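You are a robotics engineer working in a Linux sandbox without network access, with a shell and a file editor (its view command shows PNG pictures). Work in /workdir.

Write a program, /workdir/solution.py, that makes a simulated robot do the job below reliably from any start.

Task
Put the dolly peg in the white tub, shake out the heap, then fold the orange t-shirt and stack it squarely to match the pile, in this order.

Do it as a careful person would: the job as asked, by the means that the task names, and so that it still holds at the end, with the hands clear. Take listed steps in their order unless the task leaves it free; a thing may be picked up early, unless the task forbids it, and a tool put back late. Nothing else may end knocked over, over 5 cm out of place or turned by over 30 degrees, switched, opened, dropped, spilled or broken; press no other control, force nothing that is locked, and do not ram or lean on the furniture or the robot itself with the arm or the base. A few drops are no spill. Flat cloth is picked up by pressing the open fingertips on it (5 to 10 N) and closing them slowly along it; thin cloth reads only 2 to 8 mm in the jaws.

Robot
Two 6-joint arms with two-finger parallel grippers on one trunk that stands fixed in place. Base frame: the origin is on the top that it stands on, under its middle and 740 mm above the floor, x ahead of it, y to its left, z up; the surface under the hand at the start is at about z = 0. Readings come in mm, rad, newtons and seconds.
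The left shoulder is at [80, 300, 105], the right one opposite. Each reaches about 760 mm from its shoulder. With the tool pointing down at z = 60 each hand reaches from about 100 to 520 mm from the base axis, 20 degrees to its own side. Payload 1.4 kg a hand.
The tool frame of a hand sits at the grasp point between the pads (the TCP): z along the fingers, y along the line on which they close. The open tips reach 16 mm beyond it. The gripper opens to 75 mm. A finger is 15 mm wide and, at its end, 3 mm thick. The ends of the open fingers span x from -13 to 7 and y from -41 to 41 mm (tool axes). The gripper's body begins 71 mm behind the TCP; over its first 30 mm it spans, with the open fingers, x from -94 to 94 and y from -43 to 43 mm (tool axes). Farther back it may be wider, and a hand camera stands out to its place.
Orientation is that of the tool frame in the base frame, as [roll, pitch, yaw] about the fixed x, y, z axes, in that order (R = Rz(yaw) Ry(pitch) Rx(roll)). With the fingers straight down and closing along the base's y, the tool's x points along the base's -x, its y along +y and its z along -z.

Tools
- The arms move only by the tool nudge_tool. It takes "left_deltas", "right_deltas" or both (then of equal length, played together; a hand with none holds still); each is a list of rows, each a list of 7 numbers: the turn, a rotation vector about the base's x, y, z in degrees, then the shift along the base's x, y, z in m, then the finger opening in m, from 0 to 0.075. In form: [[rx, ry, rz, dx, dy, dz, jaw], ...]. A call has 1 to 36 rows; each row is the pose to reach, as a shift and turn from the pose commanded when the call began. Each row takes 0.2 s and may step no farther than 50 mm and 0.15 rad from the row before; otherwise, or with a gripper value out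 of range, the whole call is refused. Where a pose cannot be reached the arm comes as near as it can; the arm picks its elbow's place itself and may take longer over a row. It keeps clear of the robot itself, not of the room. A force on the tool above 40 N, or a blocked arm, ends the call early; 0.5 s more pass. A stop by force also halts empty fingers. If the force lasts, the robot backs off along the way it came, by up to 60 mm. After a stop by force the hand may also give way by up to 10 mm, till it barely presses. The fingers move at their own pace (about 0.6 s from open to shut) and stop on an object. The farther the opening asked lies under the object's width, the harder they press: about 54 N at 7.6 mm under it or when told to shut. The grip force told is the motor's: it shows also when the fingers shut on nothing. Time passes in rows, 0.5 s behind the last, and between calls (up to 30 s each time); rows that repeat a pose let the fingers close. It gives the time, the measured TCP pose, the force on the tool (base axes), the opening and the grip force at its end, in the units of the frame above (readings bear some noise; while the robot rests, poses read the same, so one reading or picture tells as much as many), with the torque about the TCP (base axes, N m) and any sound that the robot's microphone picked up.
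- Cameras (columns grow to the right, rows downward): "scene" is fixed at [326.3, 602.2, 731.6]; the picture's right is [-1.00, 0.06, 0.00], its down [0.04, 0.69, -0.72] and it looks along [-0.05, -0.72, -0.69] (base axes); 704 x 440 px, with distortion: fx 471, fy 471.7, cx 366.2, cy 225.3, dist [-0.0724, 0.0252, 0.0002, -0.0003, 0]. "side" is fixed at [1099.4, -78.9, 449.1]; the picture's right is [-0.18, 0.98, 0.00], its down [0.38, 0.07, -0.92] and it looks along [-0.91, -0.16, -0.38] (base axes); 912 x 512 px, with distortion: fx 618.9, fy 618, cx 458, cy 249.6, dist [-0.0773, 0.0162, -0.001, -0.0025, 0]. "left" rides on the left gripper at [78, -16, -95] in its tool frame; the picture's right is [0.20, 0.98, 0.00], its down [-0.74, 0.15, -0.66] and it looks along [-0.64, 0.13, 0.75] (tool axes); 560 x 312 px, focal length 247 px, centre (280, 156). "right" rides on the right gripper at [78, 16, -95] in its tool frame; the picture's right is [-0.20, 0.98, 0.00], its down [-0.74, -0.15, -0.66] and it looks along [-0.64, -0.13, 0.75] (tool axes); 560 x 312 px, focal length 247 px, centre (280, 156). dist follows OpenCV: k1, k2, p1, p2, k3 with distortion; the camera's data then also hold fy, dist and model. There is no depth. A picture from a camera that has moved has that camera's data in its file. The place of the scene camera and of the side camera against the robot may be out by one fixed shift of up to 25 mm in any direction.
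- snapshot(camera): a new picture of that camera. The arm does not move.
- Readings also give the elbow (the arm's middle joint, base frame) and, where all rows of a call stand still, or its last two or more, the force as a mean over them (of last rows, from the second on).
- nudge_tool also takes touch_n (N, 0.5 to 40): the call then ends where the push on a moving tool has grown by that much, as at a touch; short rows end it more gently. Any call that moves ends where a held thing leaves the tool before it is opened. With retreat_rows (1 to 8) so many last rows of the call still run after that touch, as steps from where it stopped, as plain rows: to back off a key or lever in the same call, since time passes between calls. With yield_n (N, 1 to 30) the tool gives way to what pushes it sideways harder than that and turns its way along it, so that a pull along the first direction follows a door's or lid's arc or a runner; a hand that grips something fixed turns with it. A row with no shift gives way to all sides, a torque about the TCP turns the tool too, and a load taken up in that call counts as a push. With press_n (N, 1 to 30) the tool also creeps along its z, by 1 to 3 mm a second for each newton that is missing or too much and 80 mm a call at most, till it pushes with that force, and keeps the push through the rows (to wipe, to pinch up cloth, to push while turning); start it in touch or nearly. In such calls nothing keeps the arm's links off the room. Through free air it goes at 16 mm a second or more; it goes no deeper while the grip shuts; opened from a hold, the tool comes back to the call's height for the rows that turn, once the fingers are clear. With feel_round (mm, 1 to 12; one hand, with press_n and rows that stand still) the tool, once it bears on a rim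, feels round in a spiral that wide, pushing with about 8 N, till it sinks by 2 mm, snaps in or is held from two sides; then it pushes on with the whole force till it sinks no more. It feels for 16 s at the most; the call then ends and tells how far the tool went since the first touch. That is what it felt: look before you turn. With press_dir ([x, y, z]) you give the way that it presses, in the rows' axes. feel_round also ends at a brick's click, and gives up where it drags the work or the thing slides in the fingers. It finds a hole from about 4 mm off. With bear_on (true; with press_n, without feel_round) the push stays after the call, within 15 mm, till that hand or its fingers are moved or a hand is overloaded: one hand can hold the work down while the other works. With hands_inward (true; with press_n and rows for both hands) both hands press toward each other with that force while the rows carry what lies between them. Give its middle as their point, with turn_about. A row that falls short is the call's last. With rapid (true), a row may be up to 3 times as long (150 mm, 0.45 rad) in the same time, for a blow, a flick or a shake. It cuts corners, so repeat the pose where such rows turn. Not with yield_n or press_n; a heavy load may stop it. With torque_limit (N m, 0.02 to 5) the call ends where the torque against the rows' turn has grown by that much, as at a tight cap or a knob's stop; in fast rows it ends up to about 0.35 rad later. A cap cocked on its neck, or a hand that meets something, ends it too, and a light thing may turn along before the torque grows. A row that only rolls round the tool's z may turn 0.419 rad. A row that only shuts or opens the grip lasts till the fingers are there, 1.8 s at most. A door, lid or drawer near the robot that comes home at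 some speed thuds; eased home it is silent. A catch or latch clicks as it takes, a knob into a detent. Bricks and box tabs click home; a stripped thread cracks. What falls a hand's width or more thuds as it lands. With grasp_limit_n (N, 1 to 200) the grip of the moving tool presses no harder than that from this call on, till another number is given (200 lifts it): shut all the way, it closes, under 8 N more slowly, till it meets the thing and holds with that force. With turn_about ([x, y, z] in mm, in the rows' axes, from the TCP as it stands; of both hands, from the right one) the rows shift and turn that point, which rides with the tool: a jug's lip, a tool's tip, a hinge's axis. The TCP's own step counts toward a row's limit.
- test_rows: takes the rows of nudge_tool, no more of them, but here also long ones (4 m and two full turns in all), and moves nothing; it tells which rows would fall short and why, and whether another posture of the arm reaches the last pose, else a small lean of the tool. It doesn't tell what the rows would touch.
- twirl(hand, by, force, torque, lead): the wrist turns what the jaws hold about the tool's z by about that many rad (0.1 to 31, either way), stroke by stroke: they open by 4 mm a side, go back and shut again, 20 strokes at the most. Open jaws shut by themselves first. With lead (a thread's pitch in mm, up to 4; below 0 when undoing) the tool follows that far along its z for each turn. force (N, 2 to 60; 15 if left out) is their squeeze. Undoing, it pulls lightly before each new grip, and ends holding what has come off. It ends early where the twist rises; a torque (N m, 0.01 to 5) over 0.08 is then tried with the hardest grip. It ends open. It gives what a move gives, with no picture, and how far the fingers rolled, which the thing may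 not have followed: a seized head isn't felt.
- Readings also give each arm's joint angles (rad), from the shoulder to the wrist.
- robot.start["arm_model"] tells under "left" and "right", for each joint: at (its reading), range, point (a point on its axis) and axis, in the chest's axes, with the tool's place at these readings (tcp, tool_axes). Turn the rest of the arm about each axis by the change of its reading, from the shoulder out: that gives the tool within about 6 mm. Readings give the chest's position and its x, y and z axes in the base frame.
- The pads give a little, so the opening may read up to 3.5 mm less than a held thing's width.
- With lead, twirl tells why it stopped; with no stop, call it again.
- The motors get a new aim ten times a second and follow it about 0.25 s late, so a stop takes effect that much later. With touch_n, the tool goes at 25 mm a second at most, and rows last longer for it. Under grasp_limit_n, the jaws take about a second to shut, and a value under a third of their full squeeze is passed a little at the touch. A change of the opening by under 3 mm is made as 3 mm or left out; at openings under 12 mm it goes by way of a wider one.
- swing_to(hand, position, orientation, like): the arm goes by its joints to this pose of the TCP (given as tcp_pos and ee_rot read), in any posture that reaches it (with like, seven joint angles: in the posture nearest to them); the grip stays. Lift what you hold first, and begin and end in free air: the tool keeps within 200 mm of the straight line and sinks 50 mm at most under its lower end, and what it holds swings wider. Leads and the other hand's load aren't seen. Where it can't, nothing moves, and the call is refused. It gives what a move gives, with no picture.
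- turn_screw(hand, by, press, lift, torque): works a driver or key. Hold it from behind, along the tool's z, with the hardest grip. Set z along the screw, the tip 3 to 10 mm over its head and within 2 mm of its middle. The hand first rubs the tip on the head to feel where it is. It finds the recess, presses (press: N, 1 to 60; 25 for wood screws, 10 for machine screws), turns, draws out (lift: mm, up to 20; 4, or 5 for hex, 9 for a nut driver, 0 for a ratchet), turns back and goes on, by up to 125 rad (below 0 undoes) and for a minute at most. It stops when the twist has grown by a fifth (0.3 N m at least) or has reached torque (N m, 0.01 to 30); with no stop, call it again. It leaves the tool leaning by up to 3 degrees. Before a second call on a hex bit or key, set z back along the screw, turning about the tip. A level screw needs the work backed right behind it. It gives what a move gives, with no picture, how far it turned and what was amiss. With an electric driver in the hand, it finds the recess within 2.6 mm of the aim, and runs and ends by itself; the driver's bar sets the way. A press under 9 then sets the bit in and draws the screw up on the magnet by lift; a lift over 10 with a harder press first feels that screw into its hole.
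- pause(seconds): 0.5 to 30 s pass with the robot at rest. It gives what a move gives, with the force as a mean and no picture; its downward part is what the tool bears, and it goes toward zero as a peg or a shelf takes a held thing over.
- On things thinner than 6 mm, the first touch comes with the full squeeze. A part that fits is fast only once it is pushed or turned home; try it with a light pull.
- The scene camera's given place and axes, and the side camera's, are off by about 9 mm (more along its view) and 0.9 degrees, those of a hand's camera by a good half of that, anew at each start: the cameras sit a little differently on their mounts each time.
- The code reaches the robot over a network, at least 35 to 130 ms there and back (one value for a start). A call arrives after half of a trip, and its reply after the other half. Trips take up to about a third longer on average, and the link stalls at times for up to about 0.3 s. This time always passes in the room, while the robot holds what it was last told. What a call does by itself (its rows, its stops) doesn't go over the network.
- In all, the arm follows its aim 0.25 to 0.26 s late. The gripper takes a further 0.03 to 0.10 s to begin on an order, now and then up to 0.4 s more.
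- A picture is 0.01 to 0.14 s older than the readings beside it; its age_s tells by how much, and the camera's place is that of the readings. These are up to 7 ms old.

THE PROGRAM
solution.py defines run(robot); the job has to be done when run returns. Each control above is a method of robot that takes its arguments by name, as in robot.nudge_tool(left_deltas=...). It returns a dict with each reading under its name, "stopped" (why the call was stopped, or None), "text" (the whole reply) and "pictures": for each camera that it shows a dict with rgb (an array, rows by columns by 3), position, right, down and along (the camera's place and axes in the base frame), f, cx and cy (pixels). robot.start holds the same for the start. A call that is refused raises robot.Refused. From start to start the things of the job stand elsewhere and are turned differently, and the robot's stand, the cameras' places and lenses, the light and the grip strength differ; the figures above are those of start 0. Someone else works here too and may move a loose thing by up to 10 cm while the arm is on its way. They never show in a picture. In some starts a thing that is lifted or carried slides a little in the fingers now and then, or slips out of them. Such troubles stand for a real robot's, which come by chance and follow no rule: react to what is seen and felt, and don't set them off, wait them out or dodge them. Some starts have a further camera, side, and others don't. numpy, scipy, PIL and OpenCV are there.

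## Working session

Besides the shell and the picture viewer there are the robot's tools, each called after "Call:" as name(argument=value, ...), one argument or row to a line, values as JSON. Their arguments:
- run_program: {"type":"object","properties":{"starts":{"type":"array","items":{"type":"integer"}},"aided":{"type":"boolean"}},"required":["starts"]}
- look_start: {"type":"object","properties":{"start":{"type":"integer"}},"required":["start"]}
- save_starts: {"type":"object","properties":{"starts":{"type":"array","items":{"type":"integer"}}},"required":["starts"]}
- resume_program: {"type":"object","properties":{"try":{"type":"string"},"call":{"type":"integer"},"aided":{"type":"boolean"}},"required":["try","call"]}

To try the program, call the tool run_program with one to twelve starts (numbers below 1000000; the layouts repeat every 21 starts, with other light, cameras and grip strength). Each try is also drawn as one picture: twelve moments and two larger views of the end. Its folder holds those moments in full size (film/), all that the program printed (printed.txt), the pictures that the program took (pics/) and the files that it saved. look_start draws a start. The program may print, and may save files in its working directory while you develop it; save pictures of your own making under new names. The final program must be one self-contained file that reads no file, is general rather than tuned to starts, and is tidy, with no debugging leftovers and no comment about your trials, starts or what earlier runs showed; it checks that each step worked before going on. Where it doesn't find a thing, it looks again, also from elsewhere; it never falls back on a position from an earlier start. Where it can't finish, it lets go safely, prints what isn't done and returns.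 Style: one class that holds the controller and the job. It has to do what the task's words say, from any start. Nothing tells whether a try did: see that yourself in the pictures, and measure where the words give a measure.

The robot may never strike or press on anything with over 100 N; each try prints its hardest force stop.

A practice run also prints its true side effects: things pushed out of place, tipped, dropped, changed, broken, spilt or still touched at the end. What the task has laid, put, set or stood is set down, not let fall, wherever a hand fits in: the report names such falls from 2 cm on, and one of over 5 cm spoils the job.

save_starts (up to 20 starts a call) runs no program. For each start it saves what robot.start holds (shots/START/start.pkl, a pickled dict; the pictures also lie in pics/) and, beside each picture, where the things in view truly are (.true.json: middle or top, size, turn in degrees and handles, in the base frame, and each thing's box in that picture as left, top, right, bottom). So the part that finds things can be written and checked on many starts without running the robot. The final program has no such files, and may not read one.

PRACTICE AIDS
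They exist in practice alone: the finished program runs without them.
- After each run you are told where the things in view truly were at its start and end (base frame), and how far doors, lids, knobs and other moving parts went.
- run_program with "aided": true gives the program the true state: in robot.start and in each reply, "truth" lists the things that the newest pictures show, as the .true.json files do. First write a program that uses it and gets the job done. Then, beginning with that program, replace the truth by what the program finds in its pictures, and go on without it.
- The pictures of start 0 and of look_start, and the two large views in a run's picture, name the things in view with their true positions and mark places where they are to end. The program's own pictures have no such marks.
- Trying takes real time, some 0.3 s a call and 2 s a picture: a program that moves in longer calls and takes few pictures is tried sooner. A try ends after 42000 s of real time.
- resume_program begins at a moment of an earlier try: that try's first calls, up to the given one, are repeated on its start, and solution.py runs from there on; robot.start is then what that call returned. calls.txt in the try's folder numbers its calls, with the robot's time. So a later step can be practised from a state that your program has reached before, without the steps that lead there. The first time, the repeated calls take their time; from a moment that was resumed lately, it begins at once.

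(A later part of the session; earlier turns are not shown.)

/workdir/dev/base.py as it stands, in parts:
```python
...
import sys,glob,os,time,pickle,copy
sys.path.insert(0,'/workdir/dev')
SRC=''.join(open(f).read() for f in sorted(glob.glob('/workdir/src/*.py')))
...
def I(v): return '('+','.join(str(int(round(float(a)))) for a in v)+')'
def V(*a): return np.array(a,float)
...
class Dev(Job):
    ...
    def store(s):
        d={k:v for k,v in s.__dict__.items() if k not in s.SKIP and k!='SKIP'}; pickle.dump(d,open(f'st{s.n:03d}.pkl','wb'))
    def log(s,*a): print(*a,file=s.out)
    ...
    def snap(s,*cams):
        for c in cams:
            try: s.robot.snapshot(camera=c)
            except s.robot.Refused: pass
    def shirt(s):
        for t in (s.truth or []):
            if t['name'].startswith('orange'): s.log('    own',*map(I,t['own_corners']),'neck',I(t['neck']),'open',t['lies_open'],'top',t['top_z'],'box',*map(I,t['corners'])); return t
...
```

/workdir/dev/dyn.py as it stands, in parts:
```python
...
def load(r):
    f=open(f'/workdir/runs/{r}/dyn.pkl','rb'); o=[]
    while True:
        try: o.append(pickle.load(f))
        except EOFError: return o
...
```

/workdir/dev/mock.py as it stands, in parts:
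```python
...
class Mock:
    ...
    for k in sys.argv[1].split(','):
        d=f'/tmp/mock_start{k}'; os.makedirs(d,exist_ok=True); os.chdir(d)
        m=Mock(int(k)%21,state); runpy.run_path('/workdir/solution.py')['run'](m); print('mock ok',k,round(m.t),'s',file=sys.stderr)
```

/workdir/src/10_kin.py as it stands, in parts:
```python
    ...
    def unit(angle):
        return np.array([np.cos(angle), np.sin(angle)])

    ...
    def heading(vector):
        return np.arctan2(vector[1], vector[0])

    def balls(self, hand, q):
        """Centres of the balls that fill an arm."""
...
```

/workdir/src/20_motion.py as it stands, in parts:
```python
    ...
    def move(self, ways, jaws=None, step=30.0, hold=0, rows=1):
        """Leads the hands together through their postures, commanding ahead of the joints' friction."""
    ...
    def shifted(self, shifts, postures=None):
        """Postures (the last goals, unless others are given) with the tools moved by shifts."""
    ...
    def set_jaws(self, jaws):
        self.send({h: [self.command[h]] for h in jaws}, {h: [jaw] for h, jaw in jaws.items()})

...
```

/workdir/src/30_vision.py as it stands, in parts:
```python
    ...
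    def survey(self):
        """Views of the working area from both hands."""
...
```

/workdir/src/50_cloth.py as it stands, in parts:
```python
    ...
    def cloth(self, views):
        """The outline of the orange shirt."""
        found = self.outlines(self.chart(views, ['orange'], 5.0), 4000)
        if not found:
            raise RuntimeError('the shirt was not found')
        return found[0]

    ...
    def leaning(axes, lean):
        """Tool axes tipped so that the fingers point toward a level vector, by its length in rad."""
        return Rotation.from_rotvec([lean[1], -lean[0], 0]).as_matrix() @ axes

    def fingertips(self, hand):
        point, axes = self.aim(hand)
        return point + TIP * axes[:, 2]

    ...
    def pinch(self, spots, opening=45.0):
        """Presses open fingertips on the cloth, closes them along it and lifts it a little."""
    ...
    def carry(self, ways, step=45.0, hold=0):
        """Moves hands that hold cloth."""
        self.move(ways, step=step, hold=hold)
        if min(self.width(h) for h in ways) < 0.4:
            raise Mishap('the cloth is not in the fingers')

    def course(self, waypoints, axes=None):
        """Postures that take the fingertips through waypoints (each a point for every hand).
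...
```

View /workdir/view/a.png

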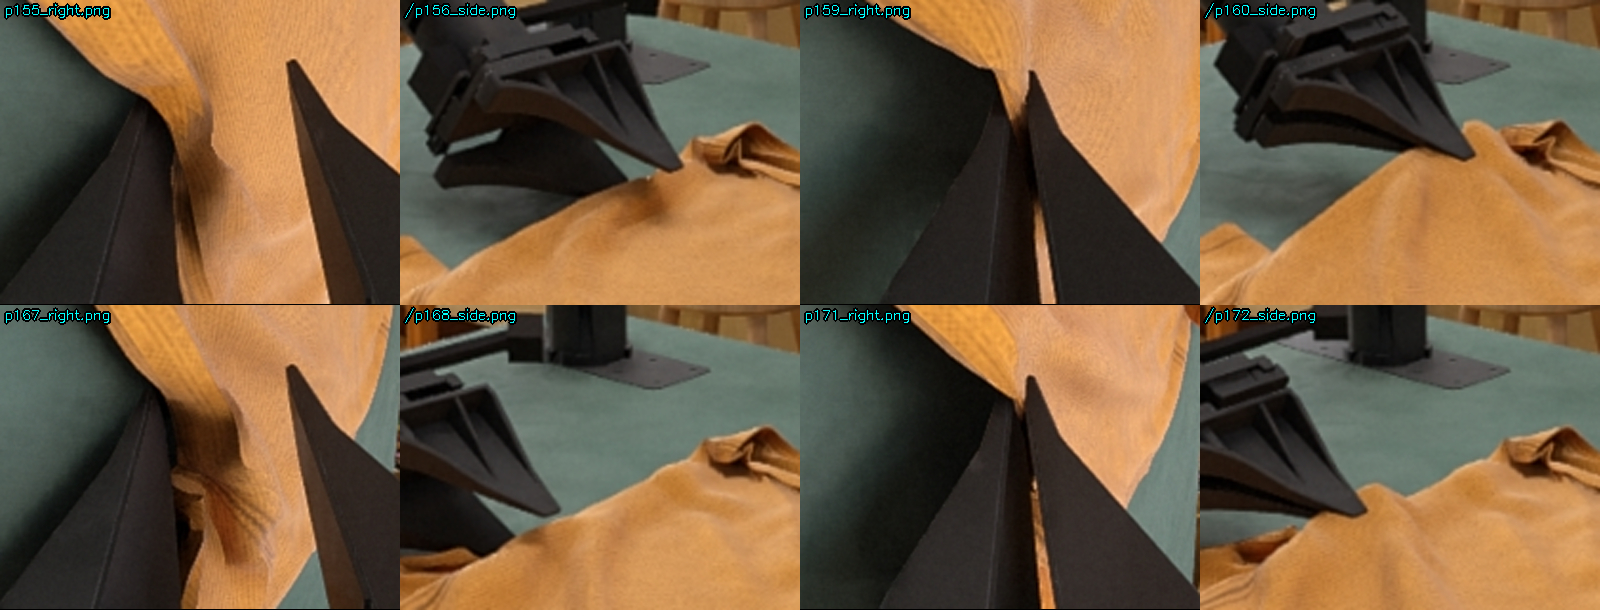

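```bash
cd /workdir; cat > src/70_fold.py <<'E'

    # ---- Folding ----

    def measure(self, outline):
        """The frame of a shirt that lies with its neck far: the hem's middle, the axes (left, ahead), the outline in them."""
        points, turn = outline.astype(float), 0.0
        for _ in range(3):
            axes = np.array([self.unit(turn + PI / 2), self.unit(turn)])
            u, v = axes @ points.T
            collar = np.mean([points[(v + 0.15 * side * u).argmax()] for side in (1, -1)], 0)
            band = (v > v.min() + 60) & (v < v.min() + 160)
            middle = (u[band].min() + u[band].max()) / 2
            sides = [np.median(u[band & side]) for side in (u > middle, u < middle)]
            turn = self.heading(collar - np.array([np.mean(sides), v.min() + 110]) @ axes)
        hem = np.median(v[(v < v.min() + 60) & (abs(u - middle) < 70)])
        return {'origin': np.array([np.mean(sides), hem]) @ axes, 'axes': axes, 'u': u - np.mean(sides), 'v': v - hem,
                'width': sides[0] - sides[1], 'length': collar @ axes[1] - hem}

    @staticmethod
    def edge(shirt, side, v):
        """How far to a side the outline lies at a distance from the hem."""
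        return (side * shirt['u'][abs(shirt['v'] - v) < 4]).max()

    def turn_over(self, ends, swing, height=0.7):
        """Carries the held edge in an arc to its ends, tipping the tools back toward the fold by an angle."""
        starts, waypoints, axes = {h: self.fingertips(h)[:2] for h in ends}, [], []
        for part in np.linspace(0, 1, 7)[2:]:
            waypoints.append({})
            axes.append({})
            for hand, end in ends.items():
                way = end - starts[hand]
                z = height * np.linalg.norm(way) / 2 * np.sin(PI * part) + 14 * part
                waypoints[-1][hand] = np.append(starts[hand] + way * (1 - np.cos(PI * part)) / 2, z)
                axes[-1][hand] = self.leaning(self.aim(hand)[1], -swing * part * way / np.linalg.norm(way))
        self.carry(self.course(waypoints, axes), step=30, hold=1)
        self.set_jaws(dict.fromkeys(ends, 25.0))
        away = {h: np.append(ends[h] - starts[h], 0) / np.linalg.norm(ends[h] - starts[h]) for h in ends}
        first = self.shifted({h: 25 * away[h] + 8 * UP for h in ends})
        second = self.shifted({h: 35 * away[h] + 70 * UP for h in ends})
        self.move({h: [first[h], second[h]] for h in ends})

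    def fold_in(self, shirt, hand, u, v, line, slant=0.0):
        """Folds the point of the outline at u, v over the back, across a line that far from the middle."""
        out, ahead = shirt['axes'] * [[SIDE[hand]], [1]]
        spot = self.spot(hand, shirt['origin'] + u * out + v * ahead, out + slant * ahead, -22 * out - 30 * slant * ahead, out)
        self.pinch({hand: spot}, 30.0)
        held = spot['tip'] + spot['offset'] - 15 * out
        self.turn_over({hand: held - (2 * ((held - shirt['origin']) @ out - line) - self.LOSS) * out}, self.SWING)

    def fold_sides(self, shirt):
        for hand, other in (HANDS[::-1], HANDS):
            self.move({other: PARK}, step=90)
            u, v = SIDE[hand] * shirt['u'], shirt['v']
            sleeve = np.where(v > 250, u + 0.5 * v, 0).argmax()
            self.fold_in(shirt, hand, u[sleeve], v[sleeve], 92, 0.5)
            self.fold_in(shirt, hand, self.edge(shirt, SIDE[hand], 60), 60, 92)

    def fold_hem(self, shirt, length):
        """Folds the hem's end up over the back, leaving a length to the collar."""
        (left, ahead), spots, ends = shirt['axes'], {}, {}
        for hand in HANDS:
            out = SIDE[hand] * left
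            corner = (SIDE[hand] * shirt['u'] - shirt['v']).argmax()
            tip = shirt['origin'] + shirt['u'][corner] * left + shirt['v'][corner] * ahead
            grasp = shirt['origin'] + (self.edge(shirt, SIDE[hand], 45) - 20) * out + 32 * ahead
            spots[hand] = self.spot(hand, tip, out - ahead, grasp - tip, ahead, -0.35 * out)
        self.pinch(spots, 40.0)
        for hand, spot in spots.items():
            held = spot['tip'] + spot['offset'] + 20 * ahead
            ends[hand] = held + (2 * (shirt['length'] - length - (held - shirt['origin']) @ ahead) - 10) * ahead
        self.turn_over(ends, 0.0)
E
cat > solution.py <<'E'
import sys; sys.path.insert(0,'/workdir/dev')
from base import *
def run(robot):
    j=Dev(robot,('015_start1',150)); j.LOSS=8; j.SWING=0.7
    def look():
        s=j.measure(j.cloth(j.survey())); j.log('shirt',j.n,I(s['origin']),s['axes'][1],s['width'],s['length']); return s
    try:
        j.fold_sides(look()); j.fold_hem(look(),226); j.survey(); j.snap('side')
    except RuntimeError as e: print(e); j.snap('scene','side')
    j.store()
E
cat > dev/dry.py <<'E'
"""dry.py start run call: mock with refind switched off; reports arm gaps"""
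import sys; sys.path.insert(0,'/workdir/dev')
from mock import *
import base
base.Dev.refind=lambda s,h,p:None
note=base.Dev.note
def n2(s,c):
    note(s,c); s.log('      gap',round(s.gap(*[s.balls(h,s.goal[h]) for h in HANDS])),*[I(100*s.aim(h)[1][:,2]) for h in c])
base.Dev.note=n2
k=sys.argv[1]; d=f'/tmp/mock_start{k}'; os.makedirs(d,exist_ok=True); os.chdir(d)
m=Mock(int(k)%21,(sys.argv[2],int(sys.argv[3])) if len(sys.argv)>3 else None); runpy.run_path('/workdir/solution.py')['run'](m)
import re; print(re.sub(r' e\([^)]*\) F\([^)]*\)| w=[\d.]+| t=\S+','',open('log.txt').read().replace('\n      gap',' gap')))
E
python3 dev/dry.py 1 015_start1 150 2>/dev/null | grep -v -e touch_d -e press -e survey -e set_j
python3 - <<'E'
import sys,json; sys.path.insert(0,'/workdir/dev')
from base import *
for k in range(21):
    T={t['name']:t for f in glob.glob(f'/workdir/shots/{k}/pics/*.true.json') for t in json.load(open(f))['things']}; p=T['folded blue t-shirt']; a=np.radians(p['yaw']); c=V(*p['centre'][:2])-[60,-300]
    r=lambda x,y:int(np.linalg.norm(c+x*Job.unit(a)+y*Job.unit(a+PI/2)))
    print(k,I(p['centre'][:2]),int(p['yaw']),'radial',int(np.degrees(Job.heading(c))),'c',r(0,0),'near',r(-95,0),r(-95,-115),r(-95,115),'ends',r(0,-115),r(0,115),end=' | ' if k%2==0 else '\n')
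E
```

```text
shirt 156 (130,80) [ 1.   -0.04] 321.81818456591503 438.5517441162495
[157] send<fold_sides  |l (224,374,330) gap 447 (66,28,-70)
[158] send<pinch  |r (488,-139,68) gap 439 (10,4,-99)
[159] send<pinch  |r (489,-139,49) gap 438 (6,2,-100)
[162] send<pinch  |r (495,-137,-3) gap 437 (1,0,-100)
[163] send<pinch  |r (490,-139,52) gap 437 (5,1,-100)
[164] send<turn_over  |r (496,67,26) gap 270 (60,-13,-79)
[166] send<turn_over  |r (494,104,111) gap 250 (71,1,-71)
[167] send<pinch  |r (181,-42,62) gap 210 (0,0,-100)
[168] send<pinch  |r (180,-42,42) gap 207 (0,0,-100)
[171] send<pinch  |r (180,-44,-16) gap 200 (0,0,-100)
[172] send<pinch  |r (180,-42,48) gap 205 (0,0,-100)
[173] send<turn_over  |r (186,-2,30) gap 90 (7,-42,-90)
[175] send<turn_over  |r (187,34,109) gap 103 (15,-19,-97)
[176] send<fold_sides  |r (226,-368,340) gap 408 (66,-28,-70)
[177] send<pinch  |l (468,268,60) gap 496 (0,0,-100)
[178] send<pinch  |l (467,268,42) gap 496 (0,0,-100)
[181] send<pinch  |l (465,268,-25) gap 496 (0,0,-100)
[182] send<pinch  |l (465,268,52) gap 496 (0,0,-100)
[183] send<turn_over  |l (450,65,27) gap 323 (32,43,-84)
[185] send<turn_over  |l (449,31,110) gap 304 (47,31,-83)
[186] send<pinch  |l (195,209,65) gap 413 (0,0,-100)
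[187] send<pinch  |l (195,209,45) gap 418 (0,0,-100)
[190] send<pinch  |l (193,210,-8) gap 425 (0,0,-100)
[191] send<pinch  |l (195,209,48) gap 420 (0,0,-100)
[192] send<turn_over  |l (194,142,29) gap 255 (3,62,-78)
[194] send<turn_over  |l (188,104,95) gap 264 (16,35,-92)
[195] send<rise  |l (194,99,178) gap 283 (30,6,-95)
shirt 201 (144,62) [0.99 0.12] 327.19372500910526 436.0117289280958
[202] send<pinch  |l (163,207,68) |r (196,-78,62) gap 127 (2,-33,-94) (-4,33,-94)
[203] send<pinch  |l (162,208,46) |r (195,-78,43) gap 127 (2,-33,-94) (-4,33,-94)
[206] send<pinch  |l (160,210,-10) |r (194,-80,-15) gap 127 (2,-33,-94) (-4,33,-94)
[207] send<pinch  |l (160,210,46) |r (195,-78,47) gap 127 (2,-33,-94) (-4,33,-94)
[208] send<turn_over  |l (494,251,28) |r (515,-39,26) gap 131 (3,-33,-94) (4,36,-93)
[210] send<turn_over  |l (515,255,110) |r (549,-36,111) gap 141 (13,-34,-93) (20,45,-87)
[211] send<rise  |l (512,252,180) |r (556,-32,187) gap 147 (22,-33,-92) (31,50,-81)

0 (807,-180) -5 radial 9 c 756 near 664 642 705 ends 736 792 | 1 (761,-186) 28 radial 9 c 710 near 621 671 588 ends 755 681
2 (763,-242) 20 radial 4 c 705 near 614 658 589 ends 744 684 | 3 (812,-163) 30 radial 10 c 764 near 675 727 640 ends 810 733
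4 (777,-206) 20 radial 7 c 723 near 630 668 612 ends 756 707 | 5 (797,-202) -3 radial 7 c 743 near 650 636 683 ends 731 772
6 (763,-157) 5 radial 11 c 717 near 623 618 648 ends 713 739 | 7 (745,-189) 17 radial 9 c 693 near 599 628 592 ends 718 687
8 (770,-216) 27 radial 6 c 714 near 626 680 590 ends 762 683 | 9 (774,-156) -19 radial 11 c 728 near 648 590 719 ends 677 792
10 (730,-194) 8 radial 8 c 678 near 583 592 596 ends 686 689 | 11 (777,-220) 28 radial 6 c 721 near 634 690 595 ends 771 687
12 (762,-174) 11 radial 10 c 713 near 618 630 626 ends 724 720 | 13 (734,-267) 7 radial 2 c 674 near 580 600 581 ends 692 676
14 (776,-214) 8 radial 6 c 721 near 626 639 634 ends 732 727 | 15 (770,-155) -17 radial 11 c 724 near 642 588 711 ends 677 786
16 (765,-226) -3 radial 5 c 708 near 615 605 645 ends 700 735 | 17 (748,-221) 20 radial 6 c 692 near 600 641 580 ends 727 675
18 (770,-180) 14 radial 9 c 720 near 625 645 625 ends 737 720 | 19 (756,-229) -7 radial 5 c 699 near 607 588 646 ends 683 733
20 (800,-194) 35 radial 8 c 747 near 664 729 613 ends 806 703 | 
```

Call:
resume_program(
  try="015_start1",
  call=150,
)

```text
start 1: the program ran to its end; ended at 197 s after 21 calls; force stops 0; side effects: none; picture: runs/019_start1/film.png
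truly, at the start (base frame, mm): dolly peg middle [451.0, -272.0, 9.0], turned 3.0 degrees; dolly tub top [538.0, -276.0, 4.0], turned 2.0 degrees; orange t-shirt middle [236.0, -197.0, 32.0], its own corners (two of the hem, then the upper outer ends) [[240.0, -276.0, 1.0], [231.0, -204.0, 1.0], [334.0, -148.0, 1.0], [159.0, -252.0, 1.0]], the middle of its top edge [258.0, -113.0, 5.0], 21% lying open; white tub middle [538.0, -276.0, 23.0], turned 2.0 degrees; brass thumb nut middle [500.0, 336.0, -185.0], turned -180.0 degrees; brass thumb nut middle [554.0, 336.0, -185.0], turned -180.0 degrees; fretwork board middle [527.0, 228.0, -190.0], turned 180.0 degrees; brass thumb nut middle [608.0, 336.0, -185.0], turned -180.0 degrees; folded blue t-shirt middle [761.0, -186.0, 31.0], turned 28.0 degrees; folded white t-shirt middle [773.0, -184.0, 10.0], turned 25.0 degrees
truly, at the end (base frame, mm): dolly peg middle [543.0, -272.0, 13.0], turned 0.0 degrees; dolly tub top [538.0, -276.0, 4.0], turned 2.0 degrees; orange t-shirt middle [371.0, 112.0, 7.0], its own corners (two of the hem, then the upper outer ends) [[205.0, -8.0, 11.0], [202.0, 172.0, 15.0], [481.0, 248.0, 34.0], [477.0, 142.0, 23.0]], the middle of its top edge [569.0, 108.0, 2.0], 70% lying open; white tub middle [538.0, -276.0, 23.0], turned 2.0 degrees
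the cloth is not where it was seen
```

```bash
cd /workdir; ls; ls src dev; wc -l src/*; cat src/00_head.py src/10_kin.py src/20_motion.py
```

```text
dev
pics
queue.txt
runs
shots
solution.py
src
start0
view
dev:
__pycache__
base.py
cal.pkl
cal.py
cal2.py
cal3.py
col.py
coll.py
cov.py
design.py
design2.py
dry.py
dyn.py
ed.py
kin.py
lab.py
last.sh
lib.py
mock.py
montage.py
orth.py
ov.py
show.py
sv.py
trk.py

src:
00_head.py
10_kin.py
20_motion.py
30_vision.py
40_peg.py
50_cloth.py
60_unfold.py
70_fold.py
   69 src/00_head.py
  114 src/10_kin.py
  120 src/20_motion.py
  215 src/30_vision.py
   79 src/40_peg.py
  112 src/50_cloth.py
   68 src/60_unfold.py
   71 src/70_fold.py
  848 total
"""Peg into the tub, then shake out, fold and stack the t-shirt. Units are mm and rad."""
import cv2
import numpy as np
from scipy.ndimage import map_coordinates
from scipy.optimize import least_squares
from scipy.spatial.transform import Rotation

PI = np.pi
UP = np.array([0.0, 0.0, 1.0])
HANDS = ('left', 'right')
SIDE = {'left': 1, 'right': -1}

# Arm geometry.
BASE_X, BASE_Y, SHOULDER_R, SHOULDER_Z = 60.0, 300.0, 20.0, 105.0
UPPER_ARM, FOREARM, BEND, WRIST, HAND, HAND_OFFSET = 264.0, 252.3, 0.2402, 74.4, 165.9, 44.0
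LOW = np.array([-2.583, -1.535, 0.035, -1.535, 0.035, -2.059])
HIGH = np.array([3.019, 2.059, 3.054, 1.535, 3.106, 2.059])
FRICTION = np.radians([0.35, 0.85, 1.0, 1.5, 0.95, 0.8])
STIFFNESS = np.array([80, 80, 80, 10, 10, 10]) * 1000.0
TIP, CLEAR = 16.0, 40.0
BODY = np.array([[94, y, z] for y in (-30, 30) for z in (-107, -83)]
                + [[x, y, -71] for x in (-94, 20) for y in (-43, 43)]
                + [[-94, y, -240] for y in (-35, 35)], float)
# Balls (x, y, z, radius) that fill the gripper, the wrist, the forearm and the upper arm, each in its own axes.
BALLS = [np.array(part, float) for part in (
    [[-4, 0, -7, 18], [-30, 0, -48, 24], [-44, 32, -84, 18], [-44, -36, -84, 18], [-88, 0, -82, 24],
     [-44, 0, -132, 28], [117, -24, -110, 19], [60, -14, -126, 10], [15, -10, -145, 10]],
    [[0, 0, 0, 30], [-45, 0, 0, 28], [-87, 0, -5, 32], [0, 0, -72, 40]],
    [[0, 0, -67, 34], [0, 0, -130, 37], [0, 0, -185, 38], [10, 0, -250, 58]],
    [[0, 0, 170, 45], [0, 0, 90, 45], [0, 0, 0, 55]])]
RADII = np.concatenate(BALLS)[:, 3]
MAST = np.array([[-5.0, 0, 35, 60], [-20, 0, 130, 45]])

# Hand cameras.
FOCAL, CENTRE = 247.0, np.array([280.0, 156.0])
APEX = np.array([6.0, 0.0, TIP])
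MAT = np.array([112.0, 131.0, 113.0])

# Postures from which a hand's camera overlooks the table; both arms share those for calibration.
SURVEY = [{'left': [-0.39, -0.36, 1.64, 1.32, 0.69, 1.92], 'right': [0.08, -0.07, 1.52, 1.4, 0.57, 1.9]},
          {'left': [-0.16, -0.04, 1.35, 1.37, 1.04, 1.36], 'right': [-0.13, -0.2, 1.51, 1.38, 1.03, 1.35]}]
PARK = [-0.4, -0.5, 1.4, 1.45, 1.57, 0.0]
CALIBRATION = [[0.29, 0.10, 1.45, 1.40, 1.71, -0.67], [0.89, -0.49, 2.14, 1.16, 2.60, -1.70],
               [0.55, 0.55, 0.90, 1.24, 2.34, -1.84], [0.27, -0.15, 1.72, 1.32, 1.22, 0.49],
               [-0.17, -0.26, 1.86, 1.39, 1.25, 1.66], [-0.41, -0.31, 2.01, 1.28, 0.51, 1.82]]

# The table top: roughly its right, left and near edges, and the grid of its map.
TABLE = np.array([-415.0, 398.0, -55.0])
CELL, ORIGIN, GRID = 2.0, np.array([0.0, -420.0]), (420, 500)


class Mishap(RuntimeError):
    """A step went wrong in a way that a new look and a new try may mend."""


class Job:
    """The controller of the two arms and the job that they do."""

    def __init__(self, robot):
        self.robot, self.state = robot, robot.start
        self.error = {h: np.zeros(12) for h in HANDS}
        self.table = np.append(TABLE, 0.0)
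        self.command = {h: self.reading(h) for h in HANDS}
        self.goal = {h: self.reading(h) for h in HANDS}
        self.lead = {h: np.zeros(6) for h in HANDS}
        self.jaw = {h: 75.0 for h in HANDS}
        self.adrift = set()
        self.fingers, self.balance = {}, {h: np.ones(3) for h in HANDS}
        self.done = []

    # ---- Kinematics ----

    @staticmethod
    def forward(hand, q):
        """Tool position and axes for joint angles (any number of sets)."""
        s, q = SIDE[hand], np.asarray(q, float)
        yaw, fore, lean = -s * q[..., 0], q[..., 1] + q[..., 2] - BEND, q[..., 1:4].sum(-1)
        r = SHOULDER_R + UPPER_ARM * np.sin(q[..., 1]) + FOREARM * np.sin(fore) + WRIST * np.sin(lean)
        z = SHOULDER_Z + UPPER_ARM * np.cos(q[..., 1]) + FOREARM * np.cos(fore) + WRIST * np.cos(lean)
        axes = Job.euler('ZYX', yaw, lean, s * (PI / 2 - q[..., 4])) @ Job.euler('ZYX', -s * q[..., 5], 0, 0)
        wrist = np.stack([BASE_X + r * np.cos(yaw), s * BASE_Y + r * np.sin(yaw), z], -1)
        return wrist + axes @ [HAND_OFFSET, 0, HAND], axes

    @staticmethod
    def inverse(hand, point, axes):
        """Joint angles for tool poses, and how far each stays from the limits."""
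        s = SIDE[hand]
        w = point - axes @ [HAND_OFFSET, 0, HAND] - [BASE_X, s * BASE_Y, SHOULDER_Z]
        yaw = np.arctan2(w[..., 1], w[..., 0])
        cos, sin = np.cos(yaw)[..., None], np.sin(yaw)[..., None]
        ahead = cos * axes[..., 0, :] + sin * axes[..., 1, :]
        across = cos * axes[..., 1, :] - sin * axes[..., 0, :]
        lean = (np.arctan2(ahead[..., 2], axes[..., 2, 2]) + PI / 4) % (2 * PI) - PI / 4
        r = np.hypot(w[..., 0], w[..., 1]) - SHOULDER_R - WRIST * np.sin(lean)
        z = w[..., 2] - WRIST * np.cos(lean)
        stretch = (r * r + z * z - UPPER_ARM ** 2 - FOREARM ** 2) / (2 * UPPER_ARM * FOREARM)
        elbow = np.arccos(np.clip(stretch, -1, 1))
        shoulder = np.arctan2(r, z) - np.arctan2(FOREARM * np.sin(elbow), UPPER_ARM + FOREARM * np.cos(elbow))
        q = np.stack([-s * yaw, shoulder, elbow + BEND, lean - shoulder - elbow - BEND,
                      PI / 2 + s * np.arcsin(np.clip(across[..., 2], -1, 1)),
                      -s * np.arctan2(across[..., 0], across[..., 1])], -1)
        bent = np.where(stretch > 1, 10 * (1 - stretch), elbow) - 0.2
        return q, np.minimum(np.minimum(q - LOW, HIGH - q).min(-1), bent)

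    @staticmethod
    def euler(order, *angles):
        angles = np.stack(np.broadcast_arrays(*angles), -1)
        return Rotation.from_euler(order, angles.reshape(-1, 3)).as_matrix().reshape(angles.shape + (3,))

    @staticmethod
    def tool(heading, pitch=0.0, roll=0.0):
        """Fingers down with the camera toward heading; pitch points them away from the camera."""
        return Job.euler('ZYX', heading + PI, PI - pitch, roll)

    @staticmethod
    def unit(angle):
        return np.array([np.cos(angle), np.sin(angle)])

    @staticmethod
    def heading(vector):
        return np.arctan2(vector[1], vector[0])

    def balls(self, hand, q):
        """Centres of the balls that fill an arm."""
        s, q = SIDE[hand], np.asarray(q, float)
        point, axes = self.forward(hand, q)
        links = [self.euler('ZYX', -s * q[..., 0], lean, 0)
                 for lean in (q[..., 1:4].sum(-1), q[..., 1] + q[..., 2] - BEND, q[..., 1])]
        wrist = point - axes @ [HAND_OFFSET, 0, HAND]
        fourth = wrist - WRIST * links[0][..., 2]
        shoulder = fourth - FOREARM * links[1][..., 2] - UPPER_ARM * links[2][..., 2]
        return np.concatenate([origin[..., None, :] + (part[:, :3] * [1, s, 1]) @ np.swapaxes(frame, -1, -2)
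                               for part, origin, frame in zip(BALLS, (point, wrist, fourth, shoulder), (axes, *links))], -2)

    @staticmethod
    def gap(first, second, first_radii=RADII, second_radii=RADII):
        apart = np.linalg.norm(first[..., :, None, :] - second[..., None, :, :], axis=-1)
        return (apart - first_radii[:, None] - second_radii).min((-1, -2))

    def postures(self, points, wanted, near=None, level=False, floor=10.0, ahead=0.0):
        """Joint angles that bring hands to points, clear of each other, with tools nearest to the wanted axes.

        With near, they keep close to those angles; with level, the two fingertips of a hand are equally high;
        with ahead, the points lie that far beyond the grasp points.
        """
        rng = np.random.default_rng(0)

        def rate(hand, axes):
            point = points[hand] - ahead * axes[..., 2]
            q, margin = self.inverse(hand, point, axes)
            cost = ((axes - wanted[hand]) ** 2).sum((1, 2)) + 100 * np.maximum(0.12 - margin, 0)
            cost += 0.3 * np.maximum(floor - (point[:, 2:] + axes[:, 2] @ BODY.T).min(1), 0)
            cost += 150 * level * axes[:, 2, 1] ** 2
            return q, cost if near is None else cost + 0.2 * ((q - near[hand]) ** 2).sum(1)

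        def crowding(q):
            balls = {h: self.balls(h, q[h]) for h in q}
            short = sum(np.maximum(-self.gap(b[:, :13], b[:, -3:], RADII[:13], RADII[-3:]), 0)
                        + np.maximum(-self.gap(b[:, :13], MAST[:, :3], RADII[:13], MAST[:, 3]), 0) for b in balls.values())
            both = [balls[h] if h in q else self.balls(h, self.goal[h]) for h in HANDS]
            return 0.06 * (short + np.maximum(CLEAR - self.gap(*both), 0))

        best = {}
        for hand in points:
            tries = np.concatenate([wanted[hand][None], Rotation.random(3000, random_state=1).as_matrix()])
            best[hand] = tries[np.argsort(rate(hand, tries)[1])[:4]]
        for spread in (0.35, 0.25, 0.15, 0.1, 0.05, 0.03, 0.015):
            tries, q, cost = {}, {}, 0
            for hand in points:
                turns = rng.normal(0, spread, (4, 150, 3)) * (rng.random((4, 150, 1)) < 0.75)
                turns[:, 0] = 0
                tries[hand] = Rotation.from_rotvec(turns.reshape(-1, 3)).as_matrix() @ np.repeat(best[hand], 150, 0)
                q[hand], own = rate(hand, tries[hand])
                cost = cost + own
            order = np.argsort(cost + crowding(q))
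            best = {h: tries[h][order[:4]] for h in points}
        for hand in points:
            if self.inverse(hand, points[hand] - ahead * best[hand][0][:, 2], best[hand][0])[1] < 0:
                raise RuntimeError(f'the {hand} hand does not reach {np.round(points[hand])}')
        return {h: q[h][order[0]] for h in points}

    def posture(self, hand, point, wanted, **options):
        return self.postures({hand: np.asarray(point, float)}, {hand: wanted}, **options)[hand]

    # ---- Motion ----

    def reading(self, hand):
        return np.delete(np.array(self.state[hand + '_joint angles'], float), 2)

    def joints(self, hand):
        return self.reading(hand) + self.error[hand][:6]

    def place(self, hand):
        """Where the tool is."""
        return self.forward(hand, self.joints(hand))[0]

    def aim(self, hand):
        """The pose that the tool was last sent to."""
        return self.forward(hand, self.goal[hand])

    def width(self, hand):
        return self.state[hand + '_grip_width']

    def send(self, commands, jaws, **options):
        """Plays rows of joint commands and openings."""
        rows = {}
        for hand, q in commands.items():
            points, axes = self.forward(hand, np.vstack([self.command[hand], q]))
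            turns = Rotation.from_matrix(axes @ axes[0].T)
            steps = np.linalg.norm(np.diff(points, axis=0), axis=1)
            if steps.max() > 49.5 or (turns[1:] * turns[:-1].inv()).magnitude().max() > 0.148:
                options['rapid'] = True
            rows[hand + '_deltas'] = np.c_[turns[1:].as_rotvec(degrees=True), (points[1:] - points[0]) / 1000,
                                           np.asarray(jaws[hand]) / 1000].tolist()
        self.state = self.robot.nudge_tool(**rows, **options)
        whole = not self.state['stopped'] and 'out of reach' not in self.state['text']
        for hand, q in commands.items():
            self.command[hand] = q[-1] if whole else self.reading(hand)
            self.jaw[hand] = jaws[hand][-1]
            if not whole:
                self.goal[hand], self.lead[hand] = self.joints(hand), np.zeros(6)
                self.adrift.add(hand)
        if not whole:
            raise Mishap('a move was cut short')

    def move(self, ways, jaws=None, step=30.0, hold=0, rows=1):
        """Leads the hands together through their postures, commanding ahead of the joints' friction."""
        paths = {h: [self.goal[h]] for h in ways}
        for leg in zip(*(np.reshape(way, (-1, 6)) for way in ways.values())):
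            count = rows
            for hand, q in zip(ways, leg):
                points, axes = self.forward(hand, np.linspace(paths[hand][-1], q, 9))
                turn = Rotation.from_matrix(axes[1:] @ axes[:-1].transpose(0, 2, 1)).magnitude().max()
                shift = np.linalg.norm(np.diff(points, axis=0), axis=1).max()
                count = max(count, int(np.ceil(8 * shift / step)), int(np.ceil(8 * turn / min(0.1 + step / 400, 0.33))))
            for hand, q in zip(ways, leg):
                paths[hand] += list(np.linspace(paths[hand][-1], q, count + 1)[1:])
        commands, openings = {}, {}
        for hand, path in paths.items():
            jaw = (jaws or {}).get(hand, self.jaw[hand])
            openings[hand] = [*np.linspace(self.jaw[hand], jaw, len(path))[1:], *[jaw] * hold]
            commands[hand] = []
            for q in path[1:] + path[-1:] * hold:
                self.lead[hand] = np.clip(self.lead[hand] + 3 * (q - self.goal[hand]), -FRICTION, FRICTION)
                self.goal[hand] = q
                commands[hand].append(self.joint_command(hand))
        for first in range(0, len(commands[hand]), 36):
            part = slice(first, first + 36)
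            self.send({h: commands[h][part] for h in ways}, {h: openings[h][part] for h in ways})

    def joint_command(self, hand):
        q = self.goal[hand] - self.error[hand][:6] + self.lead[hand]
        return np.clip(q, LOW + [0, 0, BEND + 0.05, 0, 0, 0] + 0.01, HIGH - 0.01)

    def settle(self, hands, within=3.0):
        """Takes out what friction has left of the way to the goal."""
        hands = [h for h in hands if np.linalg.norm(self.place(h) - self.aim(h)[0]) > within]
        for hand in hands:
            miss, pull = self.goal[hand] - self.joints(hand), self.command[hand] - self.reading(hand)
            ahead = np.sign(miss) * np.clip(pull * np.sign(miss), FRICTION, 2 * FRICTION)
            self.lead[hand] = np.where(abs(miss) < 0.003, pull - miss, ahead)
        if hands:
            self.send({h: [self.joint_command(h)] for h in hands}, {h: [self.jaw[h]] for h in hands})

    def shifted(self, shifts, postures=None):
        """Postures (the last goals, unless others are given) with the tools moved by shifts."""
        postures, points, axes, moved = postures or self.goal, {}, {}, {}
        for hand, shift in shifts.items():
            point, axes[hand] = self.forward(hand, postures[hand])
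            points[hand] = point + shift
            moved[hand], margin = self.inverse(hand, points[hand], axes[hand])
            if margin < 0.05:
                del moved[hand]
        if len(moved) == len(shifts) and self.gap(*(self.balls(h, {**self.goal, **moved}[h]) for h in HANDS)) > CLEAR - 6:
            return moved
        return self.postures(points, axes, near=postures)

    def touch_down(self, postures, depth):
        """Goes to postures and from there gently down by a depth."""
        ways = {}
        for hand, q in postures.items():
            point, axes = self.forward(hand, q)
            ways[hand] = [q, *self.inverse(hand, point - np.outer([0.4, 0.7, 1], depth * UP), axes)[0]]
        self.move(ways, step=22, hold=1)

    def set_jaws(self, jaws):
        self.send({h: [self.command[h]] for h in jaws}, {h: [jaw] for h, jaw in jaws.items()})

    def rise(self, hands, height=170.0):
        """Lifts hands straight up to a height."""
        low = {h: (height - self.aim(h)[0][2]) * UP for h in hands if self.aim(h)[0][2] < height - 5}
        if low:
            self.move(self.shifted(low), step=60)

    def regain(self, hand):
        """Sets the command anew after a move that was cut short, since rows count from the command."""
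        point, axes = self.forward(hand, self.command[hand])
        try:
            self.state = self.robot.swing_to(hand=hand, position=point.tolist(),
                                             orientation=Rotation.from_matrix(axes).as_euler('xyz').tolist())
            self.adrift.discard(hand)
        except self.robot.Refused:
            pass
```

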